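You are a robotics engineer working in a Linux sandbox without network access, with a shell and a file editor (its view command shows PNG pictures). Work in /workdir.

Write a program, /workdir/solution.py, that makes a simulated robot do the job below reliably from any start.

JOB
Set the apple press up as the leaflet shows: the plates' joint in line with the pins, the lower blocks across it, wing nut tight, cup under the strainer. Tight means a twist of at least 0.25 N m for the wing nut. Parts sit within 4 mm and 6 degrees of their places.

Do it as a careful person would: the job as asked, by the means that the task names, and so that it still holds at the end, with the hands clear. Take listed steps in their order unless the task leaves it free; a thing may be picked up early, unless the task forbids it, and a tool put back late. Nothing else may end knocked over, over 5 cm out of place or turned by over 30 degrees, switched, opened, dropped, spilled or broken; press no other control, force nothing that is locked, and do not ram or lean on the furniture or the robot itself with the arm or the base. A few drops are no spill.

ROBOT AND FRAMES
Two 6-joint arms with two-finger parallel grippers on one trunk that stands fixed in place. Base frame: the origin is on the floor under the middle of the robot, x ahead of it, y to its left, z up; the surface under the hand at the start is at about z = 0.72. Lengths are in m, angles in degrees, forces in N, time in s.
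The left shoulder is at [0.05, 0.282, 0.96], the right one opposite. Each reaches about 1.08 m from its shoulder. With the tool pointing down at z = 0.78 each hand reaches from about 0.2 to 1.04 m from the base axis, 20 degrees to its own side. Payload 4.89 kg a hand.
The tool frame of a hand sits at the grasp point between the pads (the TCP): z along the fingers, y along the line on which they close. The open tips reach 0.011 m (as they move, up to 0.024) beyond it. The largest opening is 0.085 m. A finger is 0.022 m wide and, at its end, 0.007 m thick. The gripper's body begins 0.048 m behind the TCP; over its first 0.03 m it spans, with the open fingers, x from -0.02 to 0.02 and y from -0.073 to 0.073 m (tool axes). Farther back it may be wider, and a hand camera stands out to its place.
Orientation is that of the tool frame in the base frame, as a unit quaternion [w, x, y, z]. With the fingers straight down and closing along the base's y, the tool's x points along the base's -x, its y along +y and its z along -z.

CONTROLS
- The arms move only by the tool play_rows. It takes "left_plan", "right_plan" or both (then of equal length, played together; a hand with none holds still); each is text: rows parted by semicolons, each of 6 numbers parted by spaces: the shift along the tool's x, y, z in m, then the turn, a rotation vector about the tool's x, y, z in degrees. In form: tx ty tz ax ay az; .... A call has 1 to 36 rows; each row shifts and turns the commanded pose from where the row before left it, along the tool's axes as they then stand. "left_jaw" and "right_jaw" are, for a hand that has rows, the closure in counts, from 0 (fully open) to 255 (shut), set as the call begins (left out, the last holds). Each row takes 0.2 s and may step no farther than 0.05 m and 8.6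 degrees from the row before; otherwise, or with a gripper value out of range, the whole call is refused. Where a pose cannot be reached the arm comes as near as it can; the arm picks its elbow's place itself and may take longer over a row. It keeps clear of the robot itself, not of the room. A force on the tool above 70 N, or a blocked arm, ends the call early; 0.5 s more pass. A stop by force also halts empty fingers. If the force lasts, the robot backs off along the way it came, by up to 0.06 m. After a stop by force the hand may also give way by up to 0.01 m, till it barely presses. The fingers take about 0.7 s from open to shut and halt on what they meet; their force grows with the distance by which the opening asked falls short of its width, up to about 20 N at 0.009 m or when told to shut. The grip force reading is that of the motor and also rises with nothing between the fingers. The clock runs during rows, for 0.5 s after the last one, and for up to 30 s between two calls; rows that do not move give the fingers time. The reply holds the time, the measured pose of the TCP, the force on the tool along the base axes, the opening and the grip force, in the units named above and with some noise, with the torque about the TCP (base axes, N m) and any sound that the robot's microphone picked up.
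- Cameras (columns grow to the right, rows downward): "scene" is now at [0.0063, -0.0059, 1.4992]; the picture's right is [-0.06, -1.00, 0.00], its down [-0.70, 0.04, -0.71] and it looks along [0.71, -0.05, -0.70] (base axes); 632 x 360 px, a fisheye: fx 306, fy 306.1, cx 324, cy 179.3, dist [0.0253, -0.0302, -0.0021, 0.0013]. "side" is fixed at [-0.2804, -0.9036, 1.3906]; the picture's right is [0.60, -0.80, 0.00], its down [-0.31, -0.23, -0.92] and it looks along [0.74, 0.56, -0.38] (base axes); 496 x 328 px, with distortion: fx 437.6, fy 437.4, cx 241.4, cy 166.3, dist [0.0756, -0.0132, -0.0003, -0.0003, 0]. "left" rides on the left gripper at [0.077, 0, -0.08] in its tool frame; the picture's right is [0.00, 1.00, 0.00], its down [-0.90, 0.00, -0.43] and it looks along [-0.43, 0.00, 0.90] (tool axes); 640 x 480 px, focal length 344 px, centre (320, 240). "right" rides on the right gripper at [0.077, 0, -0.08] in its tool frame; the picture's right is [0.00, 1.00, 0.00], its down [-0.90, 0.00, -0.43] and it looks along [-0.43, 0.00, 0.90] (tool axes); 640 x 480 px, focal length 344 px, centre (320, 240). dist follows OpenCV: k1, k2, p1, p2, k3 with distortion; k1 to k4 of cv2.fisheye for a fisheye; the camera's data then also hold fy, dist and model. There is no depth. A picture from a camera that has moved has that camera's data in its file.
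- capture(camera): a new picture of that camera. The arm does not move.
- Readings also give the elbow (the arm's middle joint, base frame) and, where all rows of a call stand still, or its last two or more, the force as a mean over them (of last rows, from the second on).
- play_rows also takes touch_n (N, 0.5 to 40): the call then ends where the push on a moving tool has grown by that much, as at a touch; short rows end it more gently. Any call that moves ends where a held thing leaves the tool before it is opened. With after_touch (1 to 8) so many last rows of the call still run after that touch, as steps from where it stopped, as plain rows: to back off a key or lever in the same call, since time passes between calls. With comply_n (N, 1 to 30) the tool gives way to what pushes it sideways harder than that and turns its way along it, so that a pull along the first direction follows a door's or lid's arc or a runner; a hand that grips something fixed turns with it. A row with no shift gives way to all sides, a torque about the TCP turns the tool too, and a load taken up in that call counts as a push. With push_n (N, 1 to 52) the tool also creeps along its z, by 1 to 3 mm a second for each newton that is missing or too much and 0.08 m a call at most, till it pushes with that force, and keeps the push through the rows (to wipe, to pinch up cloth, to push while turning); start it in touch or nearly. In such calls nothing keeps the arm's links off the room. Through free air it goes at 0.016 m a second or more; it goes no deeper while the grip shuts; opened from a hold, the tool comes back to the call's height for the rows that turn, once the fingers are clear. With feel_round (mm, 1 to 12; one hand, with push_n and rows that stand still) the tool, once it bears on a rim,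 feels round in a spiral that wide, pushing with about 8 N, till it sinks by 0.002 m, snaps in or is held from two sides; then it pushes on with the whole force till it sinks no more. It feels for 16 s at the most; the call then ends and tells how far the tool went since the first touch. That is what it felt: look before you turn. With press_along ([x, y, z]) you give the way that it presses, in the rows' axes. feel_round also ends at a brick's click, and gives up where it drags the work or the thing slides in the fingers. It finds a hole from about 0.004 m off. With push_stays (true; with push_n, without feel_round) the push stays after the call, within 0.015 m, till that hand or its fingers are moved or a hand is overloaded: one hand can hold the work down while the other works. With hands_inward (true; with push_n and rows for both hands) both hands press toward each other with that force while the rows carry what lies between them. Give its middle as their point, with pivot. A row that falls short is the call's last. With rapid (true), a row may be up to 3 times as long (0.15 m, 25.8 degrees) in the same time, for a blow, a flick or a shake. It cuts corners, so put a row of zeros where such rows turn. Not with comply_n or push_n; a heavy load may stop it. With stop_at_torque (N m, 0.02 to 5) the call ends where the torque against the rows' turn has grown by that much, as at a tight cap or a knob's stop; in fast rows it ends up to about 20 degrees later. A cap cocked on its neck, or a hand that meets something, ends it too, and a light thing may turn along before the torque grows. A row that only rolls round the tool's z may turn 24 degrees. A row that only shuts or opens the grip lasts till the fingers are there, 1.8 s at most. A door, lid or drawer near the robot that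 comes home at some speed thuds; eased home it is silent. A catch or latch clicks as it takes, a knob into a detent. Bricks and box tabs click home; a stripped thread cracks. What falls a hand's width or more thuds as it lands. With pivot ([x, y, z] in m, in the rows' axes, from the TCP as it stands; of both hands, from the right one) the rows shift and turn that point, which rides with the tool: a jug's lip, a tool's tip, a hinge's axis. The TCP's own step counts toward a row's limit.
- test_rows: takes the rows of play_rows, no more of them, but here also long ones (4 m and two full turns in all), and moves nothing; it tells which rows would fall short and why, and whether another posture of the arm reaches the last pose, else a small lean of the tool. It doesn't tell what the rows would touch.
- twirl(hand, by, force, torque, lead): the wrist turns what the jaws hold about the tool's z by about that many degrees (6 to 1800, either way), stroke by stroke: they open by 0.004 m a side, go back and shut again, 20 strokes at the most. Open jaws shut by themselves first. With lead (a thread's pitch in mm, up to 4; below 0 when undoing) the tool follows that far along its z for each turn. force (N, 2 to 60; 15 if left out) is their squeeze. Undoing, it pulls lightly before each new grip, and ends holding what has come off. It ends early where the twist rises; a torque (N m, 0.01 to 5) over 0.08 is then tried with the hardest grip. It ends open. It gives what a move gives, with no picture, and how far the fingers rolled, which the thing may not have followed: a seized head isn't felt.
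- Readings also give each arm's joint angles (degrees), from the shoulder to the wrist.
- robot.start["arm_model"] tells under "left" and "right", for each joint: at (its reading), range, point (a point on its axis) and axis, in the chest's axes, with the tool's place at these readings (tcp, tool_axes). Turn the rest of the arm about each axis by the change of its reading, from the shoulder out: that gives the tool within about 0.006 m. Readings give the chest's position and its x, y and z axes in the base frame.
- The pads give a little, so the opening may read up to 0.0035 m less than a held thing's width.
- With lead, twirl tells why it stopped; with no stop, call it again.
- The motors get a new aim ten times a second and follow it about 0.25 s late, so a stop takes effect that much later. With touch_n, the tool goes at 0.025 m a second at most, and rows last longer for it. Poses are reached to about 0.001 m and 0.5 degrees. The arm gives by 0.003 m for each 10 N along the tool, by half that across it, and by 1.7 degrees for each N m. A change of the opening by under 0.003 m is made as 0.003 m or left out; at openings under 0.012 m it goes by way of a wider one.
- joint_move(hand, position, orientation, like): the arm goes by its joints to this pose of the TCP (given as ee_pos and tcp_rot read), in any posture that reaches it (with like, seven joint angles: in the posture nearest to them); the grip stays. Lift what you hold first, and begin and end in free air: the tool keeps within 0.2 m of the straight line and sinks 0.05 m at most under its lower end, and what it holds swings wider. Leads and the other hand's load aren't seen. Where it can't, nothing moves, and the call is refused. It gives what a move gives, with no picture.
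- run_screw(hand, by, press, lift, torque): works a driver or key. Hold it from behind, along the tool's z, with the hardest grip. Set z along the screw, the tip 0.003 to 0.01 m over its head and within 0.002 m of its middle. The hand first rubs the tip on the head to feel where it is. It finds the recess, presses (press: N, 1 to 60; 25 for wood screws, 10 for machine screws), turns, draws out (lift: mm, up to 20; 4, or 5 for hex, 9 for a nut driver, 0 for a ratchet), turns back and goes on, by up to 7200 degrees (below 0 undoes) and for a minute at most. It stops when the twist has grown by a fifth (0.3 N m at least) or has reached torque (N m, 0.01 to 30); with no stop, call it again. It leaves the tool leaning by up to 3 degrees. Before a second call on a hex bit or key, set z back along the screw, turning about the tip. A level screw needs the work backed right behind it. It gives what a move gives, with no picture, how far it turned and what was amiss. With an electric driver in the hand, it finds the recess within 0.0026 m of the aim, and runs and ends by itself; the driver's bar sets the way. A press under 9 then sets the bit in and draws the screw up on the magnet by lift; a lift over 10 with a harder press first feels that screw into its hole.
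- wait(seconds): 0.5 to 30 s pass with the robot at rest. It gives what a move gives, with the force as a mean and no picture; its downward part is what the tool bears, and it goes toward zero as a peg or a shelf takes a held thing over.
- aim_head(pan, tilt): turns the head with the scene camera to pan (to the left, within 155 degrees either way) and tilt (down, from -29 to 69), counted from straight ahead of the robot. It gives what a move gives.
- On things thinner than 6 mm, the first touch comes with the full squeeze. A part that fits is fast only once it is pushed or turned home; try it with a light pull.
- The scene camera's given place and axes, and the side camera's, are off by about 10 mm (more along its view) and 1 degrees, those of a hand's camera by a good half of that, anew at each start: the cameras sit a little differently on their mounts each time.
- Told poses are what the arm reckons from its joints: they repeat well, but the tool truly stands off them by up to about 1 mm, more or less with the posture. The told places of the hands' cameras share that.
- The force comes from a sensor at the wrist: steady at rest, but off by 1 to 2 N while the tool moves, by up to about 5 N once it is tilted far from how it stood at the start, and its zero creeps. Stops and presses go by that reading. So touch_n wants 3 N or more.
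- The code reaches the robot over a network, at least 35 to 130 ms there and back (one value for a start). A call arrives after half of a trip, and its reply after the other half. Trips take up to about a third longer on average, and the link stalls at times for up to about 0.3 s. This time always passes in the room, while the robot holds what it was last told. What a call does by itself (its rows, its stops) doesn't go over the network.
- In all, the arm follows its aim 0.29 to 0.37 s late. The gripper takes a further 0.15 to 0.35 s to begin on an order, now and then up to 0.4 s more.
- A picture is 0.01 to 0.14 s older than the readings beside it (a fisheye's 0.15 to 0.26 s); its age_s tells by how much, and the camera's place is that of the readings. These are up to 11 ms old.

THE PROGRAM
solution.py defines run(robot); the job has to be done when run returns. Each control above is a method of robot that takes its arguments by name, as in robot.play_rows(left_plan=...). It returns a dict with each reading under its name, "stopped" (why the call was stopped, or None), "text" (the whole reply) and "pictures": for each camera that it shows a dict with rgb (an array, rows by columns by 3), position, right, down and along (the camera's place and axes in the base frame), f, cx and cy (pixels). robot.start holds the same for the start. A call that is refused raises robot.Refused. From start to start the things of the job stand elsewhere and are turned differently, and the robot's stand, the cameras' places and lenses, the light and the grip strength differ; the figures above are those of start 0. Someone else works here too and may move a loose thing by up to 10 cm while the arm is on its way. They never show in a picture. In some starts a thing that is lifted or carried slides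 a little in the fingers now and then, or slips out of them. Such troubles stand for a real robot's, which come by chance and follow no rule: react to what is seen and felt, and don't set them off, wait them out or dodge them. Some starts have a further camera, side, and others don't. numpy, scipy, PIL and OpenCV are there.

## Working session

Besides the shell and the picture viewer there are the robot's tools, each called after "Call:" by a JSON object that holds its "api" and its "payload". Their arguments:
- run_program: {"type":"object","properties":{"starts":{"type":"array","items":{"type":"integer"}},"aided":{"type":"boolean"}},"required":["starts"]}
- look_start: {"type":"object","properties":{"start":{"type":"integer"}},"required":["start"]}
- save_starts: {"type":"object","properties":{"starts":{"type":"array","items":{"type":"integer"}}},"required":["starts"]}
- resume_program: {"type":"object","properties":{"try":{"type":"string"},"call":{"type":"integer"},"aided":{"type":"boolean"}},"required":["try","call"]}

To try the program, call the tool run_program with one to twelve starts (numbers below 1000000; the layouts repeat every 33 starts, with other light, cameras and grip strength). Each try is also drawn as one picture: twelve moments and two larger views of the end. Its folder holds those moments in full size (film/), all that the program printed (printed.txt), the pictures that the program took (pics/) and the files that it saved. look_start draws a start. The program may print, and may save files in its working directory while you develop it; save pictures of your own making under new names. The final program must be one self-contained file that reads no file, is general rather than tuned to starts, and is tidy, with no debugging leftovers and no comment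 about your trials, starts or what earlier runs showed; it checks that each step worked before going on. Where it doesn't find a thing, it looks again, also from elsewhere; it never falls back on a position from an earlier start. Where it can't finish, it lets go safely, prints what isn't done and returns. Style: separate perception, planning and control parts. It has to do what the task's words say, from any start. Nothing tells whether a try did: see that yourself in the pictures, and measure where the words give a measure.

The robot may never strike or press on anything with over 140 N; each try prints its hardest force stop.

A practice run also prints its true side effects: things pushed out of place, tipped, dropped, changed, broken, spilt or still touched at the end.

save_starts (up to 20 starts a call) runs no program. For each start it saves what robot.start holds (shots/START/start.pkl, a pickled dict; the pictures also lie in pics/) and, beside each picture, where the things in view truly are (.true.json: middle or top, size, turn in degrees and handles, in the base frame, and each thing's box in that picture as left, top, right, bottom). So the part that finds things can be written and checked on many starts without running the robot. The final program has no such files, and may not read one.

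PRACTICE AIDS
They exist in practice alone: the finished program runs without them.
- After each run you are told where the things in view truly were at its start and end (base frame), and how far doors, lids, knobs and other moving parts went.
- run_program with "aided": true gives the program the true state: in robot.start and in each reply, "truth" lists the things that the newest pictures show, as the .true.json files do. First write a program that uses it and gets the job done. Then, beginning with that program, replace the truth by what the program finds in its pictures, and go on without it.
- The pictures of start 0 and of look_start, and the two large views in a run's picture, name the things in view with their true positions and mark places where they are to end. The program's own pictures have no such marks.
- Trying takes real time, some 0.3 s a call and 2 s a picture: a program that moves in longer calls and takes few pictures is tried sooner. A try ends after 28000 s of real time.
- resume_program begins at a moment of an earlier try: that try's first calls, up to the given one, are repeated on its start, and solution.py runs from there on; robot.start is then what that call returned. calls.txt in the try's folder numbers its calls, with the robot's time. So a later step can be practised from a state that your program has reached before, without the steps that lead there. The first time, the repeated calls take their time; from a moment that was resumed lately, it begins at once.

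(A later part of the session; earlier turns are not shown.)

```bash
cd /workdir && cat src/g_plans.py
```

```text
# =============================================================================
# Planning: seats, holds, carries and views
# =============================================================================

WIDTHS = {"pin": 0.015, "plate": 0.014, "block": 0.022, "disc": 0.038, "washer": 0.034, "nut": 0.032,
          "strainer": 0.043, "cup": 0.055}
OPENING, RELEASE = 0.013, 0.007  # how much wider than a thing the jaws are to take it, and to let it go
HOVER, LIFT, RETREAT = 0.07, 0.04, 0.055
THREAD_START, THREAD_STROKE, NUT_HOME, CRANK_RADIUS = 0.2425, 70, 0.230, 0.033


@dataclass(eq=False)
class Seat:
    """Where a part is to go. Each way is a list of offsets that lead to it, all in the press's frame."""
    name: str
    kind: str
    at: np.ndarray
    ways: list
    period: float = 0  # the turn after which the part sits just as well; 0 for any
    slack: float = 0  # the part is let go so far above the seat
    stroke: float = 0  # the part is then turned so far clockwise
    covered: bool = False  # the hand has to leave the way it came


def from_outside(angle, out, rise):
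    return [[(*(out * heading(angle)), rise + 0.012), (0, 0, rise)]]


def from_sides(angle, aside, out, rise):
    """Ways that ask for less reach than the one from outside."""
    return [[(*(out * heading(angle) + aside * heading(angle + side)), rise + 0.012), (*(out * heading(angle)), rise), (0, 0, rise)]
            for side in (90, -90)]


def over_screw(z):
    return [[(0, 0, SCREW_TOP + 0.018 - z), (0, 0, SCREW_TOP + 0.004 - z)]]


def on_table(kind, at):
    return Seat("a free spot", kind, at, [[(0, 0, HOVER), (0, 0, 0.012)]], 360 if kind in PERIODS else 0)


STEPS = [  # in the leaflet's order
    [Seat(f"the pin {side} the spout", "pin", upright(x, 0, 0.105), [[(0, 0, 0.076), (0, 0, 0.056)]], slack=0.004)
     for side, x in (("by", LUG_OFFSET), ("opposite", -LUG_OFFSET))],
    [Seat(f"the {side} half plate", "plate", upright(0, 0, 0.145, yaw),
          from_outside(yaw + 90, 0.035, 0.03) + from_sides(yaw + 90, 0.1, 0.011, 0.031), 360)
     for side, yaw in (("rear", 0), ("front", 180))],
    [Seat(f"the {side} lower block", "block", upright(*(0.033 * heading(a)), 0.159, 90), from_outside(a, 0.025, 0.024), 180)
     for side, a in (("right", 0), ("left", 180))],
    [Seat(f"the {side} upper block", "block", upright(*(0.033 * heading(a)), 0.181, 0),
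          from_outside(a, 0.025, 0.012) + from_sides(a, 0.08, 0, 0.008), 180)
     for side, a in (("rear", 90), ("front", 270))],
    [Seat("the pressure disc", "disc", upright(z=0.203), over_screw(0.203))],
    [Seat("the washer", "washer", upright(z=0.221), over_screw(0.221))],
    [Seat("the wing nut", "nut", upright(z=THREAD_START), over_screw(THREAD_START), stroke=THREAD_STROKE)],
    [Seat("the strainer", "strainer", upright(RING_OFFSET, 0, 0.0685), from_outside(0, 0.025, 0.034))],
    [Seat("the cup", "cup", upright(RING_OFFSET, 0, 0.010),
          [[(*(0.085 * heading(a)), 0.03), (*(0.07 * heading(a)), 0.004), (0, 0, 0.004)] for a in (-75, -50, -25, 0, 25, 50)],
          covered=True)],
]


@dataclass
class Hold:
    tool: np.ndarray  # in the part's frame
    contact: np.ndarray
    cost: float


@cache
def holds_of(kind):
    """The ways to hold a kind of part; those that follow from its symmetry are left out."""
    def hold(x, y, lowest, yaw, pitch, lead=0.007, cost=0.0):
        ahead = np.array([x, y]) + lead * np.clip(pitch / 25, -1, 1) * heading(yaw)
        tip = (*ahead, lowest + 0.011 * abs(np.sin(np.radians(pitch))))
        return Hold(tip_pose(tip, yaw, pitch, WIDTHS[kind]), np.array([x, y, lowest + 0.005]),
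                    cost + (pitch / (32 if pitch > 0 else 22)) ** 2)

    pitches = (-25, -12, 0, 10, 20, 30, 40, 48)
    if kind == "pin":
        standing = [hold(0, 0, z, 0, pitch, 0.005, cost) for z, cost in ((0.054, 0), (0.0575, 0.3)) for pitch in pitches]
        return standing + [Hold(tip_pose((x, 0, z), 0, pitch, WIDTHS[kind]), np.array([0, 0, 0.058]), (pitch / 32) ** 2)
                           for x, z, pitch in ((-0.002, 0.052, 42), (-0.001, 0.0525, 52), (0.0005, 0.054, 62))]
    if kind == "plate":
        return [hold(0, KNOB_OFFSET, 0.016, yaw, pitch, 0.005) for yaw in range(0, 360, 15) for pitch in (*pitches, 55)]
    if kind == "block":
        return [hold(x, 0, 0.008, 0, pitch, 0, 0.4 * (x / 0.03) ** 2) for x in np.arange(-0.033, 0.034, 0.0055)
                for pitch in (*pitches, 55) if abs(x - 0.008 * np.tan(np.radians(pitch))) < 0.0345]
    if kind == "cup":
        return [hold(0, 0, z, 0, pitch, 0.009, -0.5 * (pitch / 32) ** 2) for z in (0.016, 0.025) for pitch in (*pitches[2:], 56)]
    lowest = {"disc": 0.0078, "washer": 0.0018, "nut": 0.005, "strainer": 0.0138}[kind]
    return [hold(0, 0, lowest, 0, pitch) for pitch in pitches]


def variants(at, period):
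    """The poses that are as good as one, for a thing that is the same after a turn about its own axis."""
    return np.array([at @ upright(yaw=yaw) for yaw in np.arange(0, 360, period or 15)])


def variant_like(at, other, period):
    """The variant of a pose that is most like another pose."""
    yaw = yaw_of(inverse(at) @ other)
    return at @ upright(yaw=yaw - wrapped(yaw, period) if period else yaw)


def stations(seat, press, goal, way):
    """The poses that a part takes along a way to its goal, in the base frame."""
    return [shifted(goal, *(press[:3, :3] @ offset)) for offset in [*way, (0, 0, seat.slack)]]


@dataclass
class Carry:
    """How an arm takes a part to a seat. source and goal are poses of the part."""
    arm: object
    part: Part
    hold: Hold
    source: np.ndarray
    seat: Seat
    goal: np.ndarray
    way: list
    cost: float


class Planner:
    """Chooses among arms, holds and ways by what the scene leaves free."""

    def __init__(self, scene, arms):
        self.scene, self.arms = scene, arms
        self.homes = {arm: home_pose(arm.kinematics, scene.press) for arm in arms}
        self.robot = {arm: [TRUNK, *(parked_body(other.kinematics, self.homes[other]) for other in arms if other is not arm)]
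                      for arm in arms}

    def obstacles(self, arm, but=None):
        return Obstacles(self.scene.press, self.scene.bodies(but) + self.robot[arm])

    def headroom(self, but=None):
        """How high over the table a hand travels, since the loose things may have been moved."""
        floor = self.scene.press[2, 3]
        tops = [carry(part.at, corners_of(SHAPES[part.kind]))[:, 2].max() - floor
                for part in self.scene.loose() if part is not but]
        return min(max([0.035, *tops]), 0.07) + 0.012

    def travel(self, arm, start, end, gap, part=None, held=None):
        cloud = gripper_cloud(gap)
        if part is None:
            return plan_travel(arm.kinematics, self.obstacles(arm), start, end, np.vstack([cloud, gripper_cloud(arm.gap)]), 0.075)
        cloud = np.vstack([cloud, load_cloud(SHAPES[part.kind], held)])
        return plan_travel(arm.kinematics, self.obstacles(arm, part), start, end, cloud, self.headroom(part), stay_low=True)

    @staticmethod
    def costs(arm, tools, gap, obstacles):
        """The cost of each of many sequences of tool poses: strain and lack of room. Without obstacles, strain alone."""
        flat = tools.reshape(-1, 4, 4)
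        strain, roll, balls = arm.kinematics.solve(flat)
        costs = strain.reshape(tools.shape[:-2]).max(-1)
        costs[np.ptp(roll.reshape(tools.shape[:-2]), axis=-1) > 150] = np.inf
        if obstacles is not None:
            count, cloud = tools.shape[-3], gripper_cloud(gap)
            reached = np.flatnonzero(np.isfinite(costs))
            for some in np.array_split(reached, len(reached) // 60 + 1) if len(reached) else []:
                rows = (some[:, None] * count + np.arange(count)).ravel()
                clouds = np.concatenate([spread_out(flat[rows], cloud), balls[rows]], axis=1)
                room = obstacles.clearance(clouds).reshape(-1, count).min(1)
                costs.flat[some] += np.where(room > 0, 1.5 * (1 - room / obstacles.FAR) ** 2, np.inf)
        return costs

    def pick_costs(self, arm, kind, sources, obstacles):
        """Costs by source and hold."""
        grasps = sources[:, None] @ np.array([hold.tool for hold in holds_of(kind)])
        tools = np.array([pose((0, 0, z)) for z in (0, 0.025, HOVER)]) @ grasps[:, :, None]
        steep = np.where(grasps[..., 2, 2] < -0.55, 0, np.inf)
        return self.costs(arm, tools, WIDTHS[kind] + OPENING, obstacles) + steep

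    def place_options(self, arm, seat, tools, obstacles):
        """For each of some tool poses in the part's frame, the least cost at a seat; with its goal and way."""
        options = [(goal, way) for goal in variants(self.scene.press @ seat.at, seat.period) for way in seat.ways]
        costs = []
        for goal, way in options:
            route = stations(seat, self.scene.press, goal, way)
            route += [blend(*route[:2], 0.5), *(goal @ upright(yaw=-share * seat.stroke) for share in (0.5, 1) if seat.stroke)]
            paths = np.array(route) @ tools[:, None]
            if seat.covered:
                outward = unit(self.scene.press[:2, :2] @ way[0][:2])
                extra = np.where(unit(paths[:, 0, :2, 0]) @ outward < 0.97, np.inf, 0)
            else:
                last = goal @ upright(yaw=-seat.stroke) @ tools
                paths = np.concatenate([paths, (last @ pose((0, 0, -RETREAT)))[:, None]], axis=1)
                extra = 0.2 * (len(way) - 2)
            costs.append(self.costs(arm, paths, WIDTHS[seat.kind] + RELEASE, obstacles) + extra)
        costs = np.array(costs)
        return [(costs[best, k], *options[best]) for k, best in enumerate(costs.argmin(0))]

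    def direct(self, parts, seats):
        """The carries that take one of some parts of a kind straight to one of some seats, the best first."""
        kind, found = parts[0].kind, []
        holds = holds_of(kind)
        for arm in self.arms:
            tools, obstacles = np.array([hold.tool for hold in holds]), self.obstacles(arm, parts[0] if len(parts) == 1 else None)
            places = [self.place_options(arm, seat, tools, obstacles) for seat in seats]
            for part in parts:
                sources = variants(part.at, PERIODS.get(kind, 0))
                picks = self.pick_costs(arm, kind, sources, self.obstacles(arm, part))
                picks += 0.1 * np.linalg.norm((sources[:, None] @ tools)[..., :3, :3] - arm.aim[:3, :3], axis=(2, 3))
                for seat, options in zip(seats, places):
                    for k, (cost, goal, way) in enumerate(options):
                        cost += picks[:, k].min() + holds[k].cost + 0.3 * apart(arm.aim, part.at)
                        if np.isfinite(cost):
                            found.append(Carry(arm, part, holds[k], sources[picks[:, k].argmin()], seat, goal, way, cost))
        return sorted(found, key=lambda option: option.cost)

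    def passable(self, option):
        """Whether there is a path to the part, and with it to the start of its way."""
        arm, grasp, width = option.arm, option.source @ option.hold.tool, WIDTHS[option.part.kind]
        entry = stations(option.seat, self.scene.press, option.goal, option.way)[0] @ option.hold.tool
        return (self.travel(arm, shifted(grasp, z=LIFT), entry, width, option.part, inverse(option.hold.tool)) is not None
                and self.travel(arm, arm.aim, shifted(grasp, z=HOVER), width + OPENING) is not None)

    def free_spots(self, near, but=None):
        """Places on the table with room all round, in the press's frame; those that suit some points best first."""
        press = self.scene.press
        spots = lattice(np.arange(-0.44, 0.5, 0.03), np.arange(-0.27, 0.2, 0.03), [0.008])
        points = carry(press, spots)
        room = np.min([distance_to(body, points) for body in self.scene.bodies(but)], axis=0)
        room = np.minimum(room, np.linalg.norm(spots[:, :2], axis=1) - 0.12)
        costs = sum(np.abs(np.linalg.norm(points[:, :2] - base[:2], axis=1) - 0.66) for base in near)
        costs = costs + 0.3 * np.linalg.norm(spots[:, :2], axis=1) + 3 * np.maximum(0.11 - room, 0)
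        chosen = []
        for k in np.argsort(costs):
            if room[k] > 0.075 and all(length(spots[k] - other) > 0.07 for other in chosen):
                chosen.append(spots[k])
        return [upright(x, y) for x, y, _ in chosen[:5]]

    def staged(self, part, seats):
        """The carries that take a part to a free spot from which it can go on to a seat, the best first."""
        kind, found = part.kind, []
        holds, period = holds_of(kind), PERIODS.get(kind, 0)
        tools, own = np.array([hold.tool for hold in holds]), np.array([hold.cost for hold in holds])
        sources = variants(part.at, period)
        picks = {arm: self.pick_costs(arm, kind, sources, self.obstacles(arm, part)) for arm in self.arms}
        places = {arm: np.min([[cost for cost, _, _ in self.place_options(arm, seat, tools, self.obstacles(arm, part))]
                               for seat in seats], axis=0) for arm in self.arms}
        for first, second in itertools.product(self.arms, repeat=2):
            if np.isinf(picks[first].min()) or np.isinf(places[second].min()):
                continue
            for spot in self.free_spots([first.kinematics.base, second.kinematics.base], part):
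                goals = variants(self.scene.press @ spot, 0)
                there = self.pick_costs(first, kind, goals, None) + picks[first].min(0) + own
                onward = (self.pick_costs(second, kind, goals, None) + places[second] + own).min(1)
                onward = np.tile(onward.reshape(-1, period // 15 or 1).min(0), 360 // (period or 15))
                total = there + onward[:, None] + 0.5 * length(spot[:2, 3])
                for turned, k in zip(*np.unravel_index(np.argsort(total, axis=None)[:6], total.shape)):
                    seat = on_table(kind, inverse(self.scene.press) @ goals[turned])
                    cost, goal, way = self.place_options(first, seat, tools[k:k + 1], self.obstacles(first, part))[0]
                    source = sources[picks[first][:, k].argmin()]
                    if np.isfinite(total[turned, k] + cost):
                        found.append(Carry(first, part, holds[k], source, seat, goal, way, total[turned, k] + cost + 2.0))
        return sorted(found, key=lambda option: option.cost)

    def next_carry(self, parts, seats):
        """The best way to bring one of some parts to one of some seats, or nearer to it; None if there is none."""
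        best = next(filter(self.passable, self.direct(parts, seats)[:25]), None)
        if (best is None or best.cost > 4.0) and parts[0].kind != "pin":
            options = sorted((option for part in parts for option in self.staged(part, seats)), key=lambda option: option.cost)
            return next(filter(self.passable, [option for option in options if best is None or option.cost < best.cost][:25]), best)
        return best

    def reseat(self, plan, held, seats):
        """A carry for a part as it now lies in the hand: the same one if it still works, else the best to some seats."""
        same = replace(plan.seat, at=inverse(self.scene.press) @ plan.goal, ways=[plan.way], period=360)
        tool, obstacles = inverse(held)[None], self.obstacles(plan.arm)
        if plan.seat in seats and np.isfinite(self.place_options(plan.arm, same, tool, obstacles)[0][0]):
            return plan
        options = [(*self.place_options(plan.arm, seat, tool, obstacles)[0], seat) for seat in seats]
        cost, goal, way, seat = min(options, key=lambda option: option[0])
        return replace(plan, seat=seat, goal=goal, way=way) if np.isfinite(cost) else None

    def crank(self, arm, nut):
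        """The yaw and pitch with which shut fingers can best go round the screw; None if they cannot."""
        centre, out = self.scene.press[:2, 3], bearing(self.scene.press[:2, 3] - arm.kinematics.base[:2])
        options = lattice(out + np.array([-30, 0, 30]), (0, 10, 18, 26))
        tips = [(*(centre + CRANK_RADIUS * heading(a)), self.scene.press[2, 3] + z)
                for a in range(0, 360, 60) for z in (NUT_HOME + 0.018, THREAD_START + 0.042)]
        tools = np.array([[tip_pose(tip, yaw, pitch, 0) for tip in tips] for yaw, pitch in options])
        costs = self.costs(arm, tools, 0, self.obstacles(arm, nut)) + (options[:, 1] / 25) ** 2
        return options[costs.argmin()] if np.isfinite(costs.min()) else None


class Lookout:
    """Chooses the poses from which an arm's camera looks over the table."""

    def __init__(self, arm, planner):
        base, press = arm.kinematics.base, planner.scene.press
        places = carry(press, lattice(np.arange(-0.5, 0.6, 0.07), np.arange(-0.42, 0.3, 0.07), (0.32, 0.39)))
        places = places[np.abs(np.linalg.norm(places[:, :2] - base[:2], axis=1) - 0.66) < 0.3]
        tools = np.array([tool_pose(place, bearing(place - base) + yaw, pitch)
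                          for place in places for yaw in (-90, -45, 0, 45, 90) for pitch in (-20, 0, 18)])
        costs = Planner.costs(arm, tools[:, None], 0.085, None)
        tools = tools[costs < 1.5]
        clouds = np.concatenate([spread_out(tools, gripper_cloud(0.085)[::7]), arm.kinematics.solve(tools)[2]], axis=1)
        self.tools = tools[Obstacles(press, planner.robot[arm]).clearance(clouds) >= Obstacles.FAR]
        self.cameras = self.tools @ CAMERA_IN_TOOL
        self.used = []

    def quality(self, cameras, points, hiding=None):
        """How well each camera shows each point, from 0 to 1."""
        offsets = points - cameras[:, None, :3, 3]
        x, y, z = np.einsum("nji,npj->inp", cameras[:, :3, :3], offsets)
        framed = (np.abs(x) < 0.82 * z) & (np.abs(y) < 0.6 * z) & ((y < 0.12 * z) | (np.abs(x) < 0.24 * z))
        reach = np.linalg.norm(offsets, axis=2)
        quality = framed * np.clip((-offsets[..., 2] / reach - 0.5) / 0.28, 0, 1) * np.clip((0.85 - reach) / 0.3, 0, 1)
        for row, camera, rays, ends in zip(quality, cameras, offsets, reach) if hiding else []:
            row *= cast(camera[:3, 3], unit(rays), hiding)[0] > ends
        return quality

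    def best(self, points, wanted, hiding):
        """The gain, the tool pose and the qualities of the view that adds most to what is wanted of some points."""
        novelty = np.ones(len(self.tools))
        for tool in self.used:
            difference = (np.linalg.norm(self.tools[:, :3, 3] - tool[:3, 3], axis=1) / 0.25
                          + np.linalg.norm(self.tools[:, :3, :3] - tool[:3, :3], axis=(1, 2)) / 2)
            novelty = np.minimum(novelty, np.clip(difference, 0, 1))
        some = np.flatnonzero(wanted > 0.05)
        some = some[::len(some) // 150 + 1]

        def gains(indices, hiding):
            quality = self.quality(self.cameras[indices], points[some], hiding)
            return np.minimum(quality, wanted[some]).sum(1) * novelty[indices] / max(len(some), 1)

        indices = np.argsort(-gains(np.arange(len(self.tools)), None))[:400:2]
        exact = gains(indices, hiding)
        best = indices[exact.argmax()]
        return exact.max(), self.tools[best], self.quality(self.cameras[best:best + 1], points, hiding)[0]
```

```bash
cd /workdir && cat src/h_control.py src/i_scout.py src/j_job.py
```

```text
# =============================================================================
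# Control: the arms
# =============================================================================

WIDEST = 0.085


class Mishap(Exception):
    """Something did not go as planned; the step may be tried again."""


class Slipped(Mishap):
    """The held part has left the fingers."""


class Link:
    """The robot with its latest readings."""

    def __init__(self, robot):
        self.robot, self.reading = robot, robot.start
        self.arms = [Arm(self, hand) for hand in ("left", "right")]
        self.head = Lens()

    def call(self, name, **arguments):
        try:
            self.reading = getattr(self.robot, name)(**arguments)
        except self.robot.Refused as refusal:
            raise Mishap(f"{name} was refused: {refusal}") from refusal
        return self.reading["stopped"]

    def rest(self, seconds=0.5):
        self.call("wait", seconds=seconds)

    def picture(self, camera):
        return self.robot.capture(camera=camera)["pictures"][camera]

    def overview(self):
        return View(self.picture("scene"), self.head)


def row_between(a, b):
    step = inverse(a) @ b
    return " ".join(f"{value:.5f}" for value in (*step[:3, 3], *turn_of(step)))


class Arm:
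    """One arm with its gripper and camera."""

    def __init__(self, link, hand):
        self.link, self.hand, self.lens = link, hand, Lens()
        self.kinematics = Kinematics(link.reading["arm_model"][hand], link.reading["chest position"])
        self.aim = self.tool  # the commanded pose
        self.holding = 0.0  # the width of what is in the fingers

    def read(self, name):
        return np.array(self.link.reading[f"{self.hand}_{name}"])

    @property
    def tool(self):
        rotation = Rotation.from_quat(np.roll(self.read("tcp_rot"), -1)).as_matrix()
        return self.lens.drift @ pose(self.read("ee_pos"), rotation)

    @property
    def gap(self):
        return float(self.read("finger_gap"))

    def twist(self, centre):
        """The moment on the resting tool about an upright axis."""
        lever, force = self.tool[:2, 3] - centre, self.read("mean force")
        return float(lever[0] * force[1] - lever[1] * force[0] + self.read("wrist_torque")[2])

    def play(self, poses, gap=None, **options):
        """Plays one row to each pose. Returns whether a touch ended it."""
        if gap is not None:
            options[f"{self.hand}_jaw"] = int(np.clip(round((WIDEST - gap) / 0.000333), 0, 255))
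        for first in range(0, len(poses), 36):
            some = poses[first:first + 36]
            options[f"{self.hand}_plan"] = "; ".join(map(row_between, [self.aim, *some], some))
            stopped = self.link.call("play_rows", **options)
            self.aim = self.tool if stopped or "push_n" in options else some[-1]
            if self.holding and (self.gap < self.holding - 0.007 or "left the tool" in (stopped or "")):
                self.holding = 0.0
                raise Slipped("the part has slipped out of the fingers")
            if stopped and "touch_n" not in options and "push_n" not in options:
                raise Mishap(stopped)
            if stopped:
                return True
        return False

    def rows_through(self, poses, step):
        rows = []
        for a, b in zip([self.aim, *poses], poses):
            count = int(max(length(b[:3, 3] - a[:3, 3]) / step, length(turn_of(inverse(a) @ b)) / 8)) + 1
            rows += [blend(a, b, (k + 1) / count) for k in range(count)]
        return rows

    def move(self, poses, gap=None, step=0.04):
        """Moves through free air, and makes sure that it has arrived."""
        self.play(self.rows_through(poses, step), gap)
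        for tolerance in (0.002, 0.004):
            if length(self.tool[:3, 3] - poses[-1][:3, 3]) < tolerance and length(turn_of(inverse(self.tool) @ poses[-1])) < 2:
                return
            self.correct(poses[-1])
        raise Mishap(f"the {self.hand} arm fell short")

    def correct(self, target):
        """Lets the arm settle, then takes out what it stands off a pose."""
        self.link.rest()
        self.aim = self.tool
        self.play(self.rows_through([target], 0.02))

    def feel(self, poses, force=5.0, step=0.004):
        """Moves slowly till the end or a touch. Returns whether it touched."""
        return self.play(self.rows_through(poses, step), touch_n=force)

    def set_gap(self, gap):
        self.holding = 0.0
        for _ in range(3):
            self.play([self.aim] * 2, gap)
            if self.gap > gap - 0.002 and self.gap < gap + 0.003:
                return

    def grip(self, width):
        """Shuts the jaws. Returns whether something of that width is in them."""
        for _ in range(3):
            self.play([self.aim] * 3, 0.0)
            if self.read("grip_force") > 10:
                break
        self.holding = width if abs(self.gap - width) < 0.004 else 0.0
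        return bool(self.holding)

    def look(self):
        self.link.rest()
        return View(self.link.picture(self.hand), self.lens, self.gap)


# =============================================================================
# Control: moving about and looking
# =============================================================================

HEAD_POSES = [(0, 45), (35, 45), (-35, 45), (0, 30), (70, 45), (-70, 45)]
PRESS_MARKS = np.array([(0, 0, 0.25), (LUG_OFFSET + 0.008, 0, 0.16), (-LUG_OFFSET - 0.008, 0, 0.16), (RING_OFFSET, 0, 0.085),
                        (0, 0.07, 0.17), (0, -0.07, 0.17), (0.19, 0.1, 0.015), (0.19, -0.1, 0.015), (-0.1, -0.1, 0.015)])


class Scout:
    """Moves the arms about the scene, one at a time, and keeps the scene up to date through their cameras."""

    def __init__(self, link):
        self.link, self.arms = link, link.arms
        self.scene = Scene(self.spot_press())
        self.planner = Planner(self.scene, self.arms)
        self.lookouts = {arm: Lookout(arm, self.planner) for arm in self.arms}

    def spot_press(self):
        score, press = find_press([View(self.link.reading["pictures"]["scene"], self.link.head)])
        for pan, tilt in HEAD_POSES:
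            if score > PRESS_SCORE:
                break
            self.link.call("aim_head", pan=pan, tilt=tilt)
            self.link.rest()
            score, press = find_press([self.link.overview()])
        if score <= PRESS_SCORE:
            raise Mishap("the press was not found")
        return press

    def go(self, arm, target, gap=WIDEST):
        """Brings an empty hand to a pose, after sending the other one home."""
        for other in self.arms:
            if other is not arm:
                self.park(other)
        self.travel(arm, target, gap)

    def park(self, arm):
        if length(arm.aim[:3, 3] - self.planner.homes[arm][:3, 3]) > 0.01:
            self.travel(arm, self.planner.homes[arm], WIDEST)

    def travel(self, arm, target, gap):
        path = self.planner.travel(arm, arm.aim, target, gap)
        if path is None:
            above = at_height(arm.aim, max(arm.aim[2, 3], TABLE_HEIGHT + 0.33))
            legs = [self.planner.travel(arm, above, self.planner.homes[arm], gap), self.planner.travel(arm, self.planner.homes[arm], target, gap)]
            if any(leg is None for leg in legs):
                raise Mishap(f"the {arm.hand} arm has no way there")
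            arm.feel([above], 8, 0.01)
            path = legs[0] + legs[1]
        arm.move(path, gap)

    def survey(self, arm, points, wanted, limit):
        """Takes views until some points have been shown as well as wanted. Lessens wanted by what was seen."""
        views, enough = [], 0.04 * wanted.sum()
        while len(views) < limit and wanted.sum() > enough:
            gain, tool, quality = self.lookouts[arm].best(points, wanted, self.scene.fixtures())
            if gain < 0.06:
                break
            self.lookouts[arm].used.append(tool)
            self.go(arm, tool)
            views.append(arm.look())
            wanted -= np.minimum(quality, wanted)
        return views

    def nearest(self, points):
        """For each point, the index of the arm that is nearer to it."""
        return np.argmin([np.linalg.norm(points - arm.kinematics.base, axis=-1) for arm in self.arms], axis=0)

    def table_points(self, spacing):
        press = self.scene.press
        points = carry(press, lattice(*(np.arange(low + 0.04, high, spacing) for low, high in zip(WORK_LOW, WORK_HIGH)), [0.015]))
        return points[np.min([distance_to(body, points) for body in self.scene.fixtures()], axis=0) > 0.02]

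    def take_stock(self):
        """Looks over the table with both hands, calibrates their cameras, and finds the press and the parts."""
        scene = self.scene
        for arm in self.arms:
            self.park(arm)
        overview = self.link.overview()
        score, leaflet = find_leaflet([overview], scene.press)
        scene.leaflet = leaflet if score > LEAFLET_SCORE else None
        points, views, measured = self.table_points(0.04), [], False
        for index in np.argsort([apart(self.planner.homes[arm], scene.press) for arm in self.arms])[::-1]:
            arm = self.arms[index]
            own = self.survey(arm, points, 1.4 * (self.nearest(points) == index), 6)
            own += self.survey(arm, carry(scene.press, PRESS_MARKS), np.full(len(PRESS_MARKS), 9.0), 3)
            press = self.calibrate(arm, own)
            if measured:
                arm.lens.drift = scene.press @ inverse(press)
                arm.aim = arm.lens.drift @ arm.aim
            else:
                scene.press, measured = press, True
            views += own
        scene.leaflet = max((score, leaflet), find_leaflet(views, scene.press), key=lambda found: found[0])[1]
        scene.detect(views, Area(scene.press, WORK_LOW, WORK_HIGH, 0.002))

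    def calibrate(self, arm, views):
        """Calibrates an arm's camera from some of its views. Returns the pose of the press as that arm reckons it."""
        arm.lens.white = np.median([table_colour(view.rgb) for view in views], axis=0)
        calibrate_by_pads(views[0])
        _, press = find_press(views, self.scene.press)
        showing = views_of(views, (FRAME, press), [], 6)
        press, fit = calibrate_by_press(showing, press)
        print(arm.hand, len(views), len(showing), fit.support, fit.values.round(2))
        return press

    def recheck(self, arm, part):
        """Looks at a part and its neighbours from where the hand is. Returns whether all are where they were."""
        views, before = [arm.look()], {other: other.at for other in self.scene.loose()}
        doubted = self.scene.in_view(views, part.at[:3, 3], 0.14)
        self.scene.detect(views, Area.around(at_height(upright(*part.at[:3, 3]), self.scene.press[2, 3]), 0.2, 0.002), doubted)
        for other in doubted:
            if other.at is not None:
                print("   moved", other.kind, ((other.at - before[other])[:3, 3] * 1e3).round(1)) if other is part or apart(other.at, before[other]) > 0.003 else None
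        return all(other.at is not None and apart(other.at, before[other]) < 0.006 for other in doubted)

    def search(self, part):
        """Looks for a missing part: round where it was last, and then ever farther away."""
        for reach in (0.13, 0.3, 2.0):
            points = self.table_points(0.04)
            centre = self.scene.press[:3, 3] if part.last is None else part.last
            points = points[np.linalg.norm(points[:, :2] - centre[:2], axis=1) < reach + 0.08 * (part.last is None)]
            if part.at is not None:
                return
            wanted, views = np.full(len(points), 1.5), []
            for index in np.argsort([length(arm.kinematics.base - centre) for arm in self.arms]):
                views += self.survey(self.arms[index], points, wanted, 2 if reach < 0.2 else 5) if wanted.sum() > 0.3 * len(points) else []
            if views:
                area = Area.around(upright(*centre[:2], self.scene.press[2, 3]), reach + 0.1, 0.002) if reach < 1 else Area(self.scene.press, WORK_LOW, WORK_HIGH, 0.002)
                self.scene.detect(views, area, self.scene.in_view(views, centre, min(reach, 0.2)))
# =============================================================================
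# The job
# =============================================================================

TIGHT = 0.45  # N m, well over what counts as tight


class Fitter:
    """Takes the parts to their seats."""

    def __init__(self, scout):
        self.scout, self.scene, self.planner = scout, scout.scene, scout.planner

    def open_seats(self, seats):
        return [seat for seat in seats if all(part.seat is not seat for part in self.scene.parts)]

    def fill(self, seats):
        """Does one step of the leaflet."""
        for _ in range(4 + 4 * len(seats)):
            if not self.open_seats(seats):
                return
            try:
                self.advance(self.open_seats(seats))
            except Mishap as mishap:
                print(f"Trying again: {mishap}.")
        if self.open_seats(seats):
            raise Mishap(f"{self.open_seats(seats)[0].name} could not be put in place")

    def advance(self, seats):
        """Brings one part to one of some seats, or to a spot from which it can go there."""
        kind = seats[0].kind
        for part in self.scene.missing():
            self.scout.search(part)
        if not self.scene.loose(kind):
            raise Mishap(f"no {kind} was found")
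        plan = self.planner.next_carry(self.scene.loose(kind), seats)
        if plan is None:
            raise Mishap(f"there is no way to take a {kind} to its place")
        print("plan", plan.arm.hand, plan.seat.name, round(plan.cost, 2), "lean", round(180 - lean_of(plan.hold.tool)))
        arm, part = plan.arm, plan.part
        held = self.take(plan)
        try:
            self.bring(plan, held, seats)
        finally:
            if part.at is None:
                part.lose(arm.tool[:3, 3])
            self.withdraw(arm)

    def withdraw(self, arm):
        if arm.holding:
            arm.set_gap(arm.gap + RELEASE)
        low = self.scene.press[2, 3] + 0.12 - arm.aim[2, 3]
        if low > 0:
            arm.feel([shifted(arm.aim, z=low)], 8, 0.01)

    def take(self, plan):
        """Grips a part and lifts it. Returns its pose in the tool's frame."""
        arm, part, width = plan.arm, plan.part, WIDTHS[plan.part.kind]
        self.scout.go(arm, shifted(plan.source @ plan.hold.tool, z=HOVER), width + OPENING)
        if not self.scout.recheck(arm, part):
            raise Mishap(f"something near the {part.kind} has been moved")
        grasp = variant_like(part.at, plan.source, PERIODS.get(part.kind, 0)) @ plan.hold.tool
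        arm.move([shifted(grasp, z=0.045)])
        arm.correct(shifted(grasp, z=0.04))
        arm.feel([grasp])
        off = (inverse(arm.tool) @ grasp)[:3, 3]
        if length(off) > 0.0025 or not arm.grip(width):
            print("off", off, arm.gap)
            arm.set_gap(width + OPENING)
            arm.move([shifted(arm.aim, z=HOVER)], step=0.02)
            part.lose()
            raise Mishap(f"the {part.kind} was not in the fingers")
        part.lose()
        return pose(off * (1, 0, 1)) @ inverse(plan.hold.tool)

    def travel(self, plan, held):
        """Takes a held part to the start of its way."""
        arm = plan.arm
        entry = stations(plan.seat, self.scene.press, plan.goal, plan.way)[0] @ inverse(held)
        path = self.planner.travel(arm, arm.aim, entry, arm.gap, plan.part, held)
        if path is None:
            raise Mishap(f"there is no way on with the {plan.part.kind}")
        arm.move(path)

    def bring(self, plan, held, seats):
        arm, part = plan.arm, plan.part
        arm.move([shifted(arm.aim, z=LIFT)], step=0.015)
        self.travel(plan, held)
        for _ in range(4):
            held = sight_held(arm.look(), part.kind, held, plan.hold.contact, self.scene.bodies())
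            revised = self.planner.reseat(plan, held, seats if plan.seat in seats else [plan.seat])
            if revised is None:
                break
            if revised is not plan:
                plan = revised
                self.travel(plan, held)
            elif self.lower(plan, held):
                return self.leave(plan, held, seats)
        raise Mishap(f"{plan.seat.name} does not go in")

    def lower(self, plan, held):
        """Feels a held part along its way onto its seat. Returns whether it got there; if not, it backs out."""
        arm = plan.arm
        *way, end = [at @ inverse(held) for at in stations(plan.seat, self.scene.press, plan.goal, plan.way)]
        arm.move(way[:1])
        arm.correct(way[0])
        if not arm.feel(way[1:]):
            arm.correct(way[-1])
            touched = arm.feel([end if plan.seat.slack else shifted(end, z=-0.004)])
            print("   seat", touched, ((arm.tool - end)[:3, 3] * 1e3).round(1))
            if abs(arm.tool[2, 3] - end[2, 3]) < 0.0025 or not touched:
                return not plan.seat.stroke or self.engage(plan, held)
            way.append(end)
        arm.move(way[-2::-1], step=0.01)
        return False

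    def engage(self, plan, held):
        """Starts the held nut on its thread. Returns whether it withstands a light pull."""
        arm = plan.arm
        start = shifted(plan.goal, z=arm.tool[2, 3] - (plan.goal @ inverse(held))[2, 3] - 0.001)
        arm.play([start @ upright(yaw=-angle) @ inverse(held) for angle in np.linspace(0, THREAD_STROKE, 11)])
        turned, height = arm.aim, arm.tool[2, 3]
        arm.play([shifted(turned, z=0.003)] * 4)
        rise = arm.tool[2, 3] - height
        print("   rise", round(rise * 1e3, 1))
        if rise < 0.0012:
            arm.play([shifted(turned, z=0.001)] * 2)
            return True
        arm.move([shifted(turned, z=0.02)], step=0.01)
        return False

    def leave(self, plan, held, seats):
        """Lets go of a part, draws back, and looks whether it sits as it should."""
        arm, part, seat = plan.arm, plan.part, plan.seat
        expected = plan.goal @ upright(yaw=-seat.stroke)
        arm.set_gap(arm.gap + RELEASE)
        back = [at @ inverse(held) for at in stations(seat, self.scene.press, plan.goal, plan.way)[-2::-1]]
        arm.move(back if seat.covered else [arm.aim @ pose((0, 0, -RETREAT))], step=0.015)
        context = self.scene.bodies()
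        seen = sight([arm.look()], part.kind, expected, context, (3, 3, 0.5, 0.3, 0.3, 4), [8, 4, 2.5])
        off = inverse(expected) @ seen.at
        print("   sits", round(seen.support, 2), round(seen.colour, 2), (off[:3, 3] * 1e3).round(1), turn_of(off).round(1))
        part.at, part.seat = expected, seat if seat in seats else None

    def tighten(self):
        """Cranks the nut down by its wings with shut fingers, until it is tight."""
        nut, = (part for part in self.scene.parts if part.kind == "nut")
        arms = sorted(self.scout.arms, key=lambda arm: apart(arm.aim, nut.at))
        arm, grip = next(((arm, grip) for arm in arms if (grip := self.planner.crank(arm, nut)) is not None), (None, None))
        if arm is None:
            raise Mishap("no arm can go round the nut")
        centre, floor = self.scene.press[:2, 3], self.scene.press[2, 3]
        first = grip[0] + 180 + wrapped(yaw_of(nut.at) + 90 - grip[0], 180)

        def finger(turned, rise=0.0):
            foot = max(nut.at[2, 3] - 0.001 - turned / 360 * THREAD_PITCH, floor + NUT_HOME)
            return tip_pose((*(centre + CRANK_RADIUS * heading(first - turned)), foot + 0.020 + rise), *grip, 0)

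        self.scout.go(arm, finger(0, 0.045), 0.0)
        arm.set_gap(0.0)
        if arm.feel([finger(0)]):
            raise Mishap("the fingers met the nut from above")
        turned = 0
        while not arm.play([finger(turned + angle) for angle in range(20, 361, 20)], touch_n=7):
            turned += 360
            if turned > 8 * 360:
                raise Mishap("the nut turns without end")
        turned += (first - bearing(carry(arm.tool, (0, 0, tip_reach(0)))[:2] - centre)) % 360
        arm.play([finger(turned - 10)] * 5)
        slack, twist = arm.twist(centre), 0.0
        for _ in range(30):
            turned += 5
            arm.play([finger(turned)] * 4)
            twist = arm.twist(centre) - slack
            if twist > TIGHT:
                break
        print("twist", round(twist, 2), "turned", round(turned))
        arm.move([finger(turned - 25)], step=0.005)
        arm.move([finger(turned - 25, 0.06)], step=0.015)


def run(robot):
    scout = Scout(Link(robot))
    scout.take_stock()
    fitter = Fitter(scout)
    for seats in STEPS:
        fitter.fill(seats)
        if seats[0].stroke:
            fitter.tighten()
    for arm in scout.arms:
        scout.park(arm)
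```

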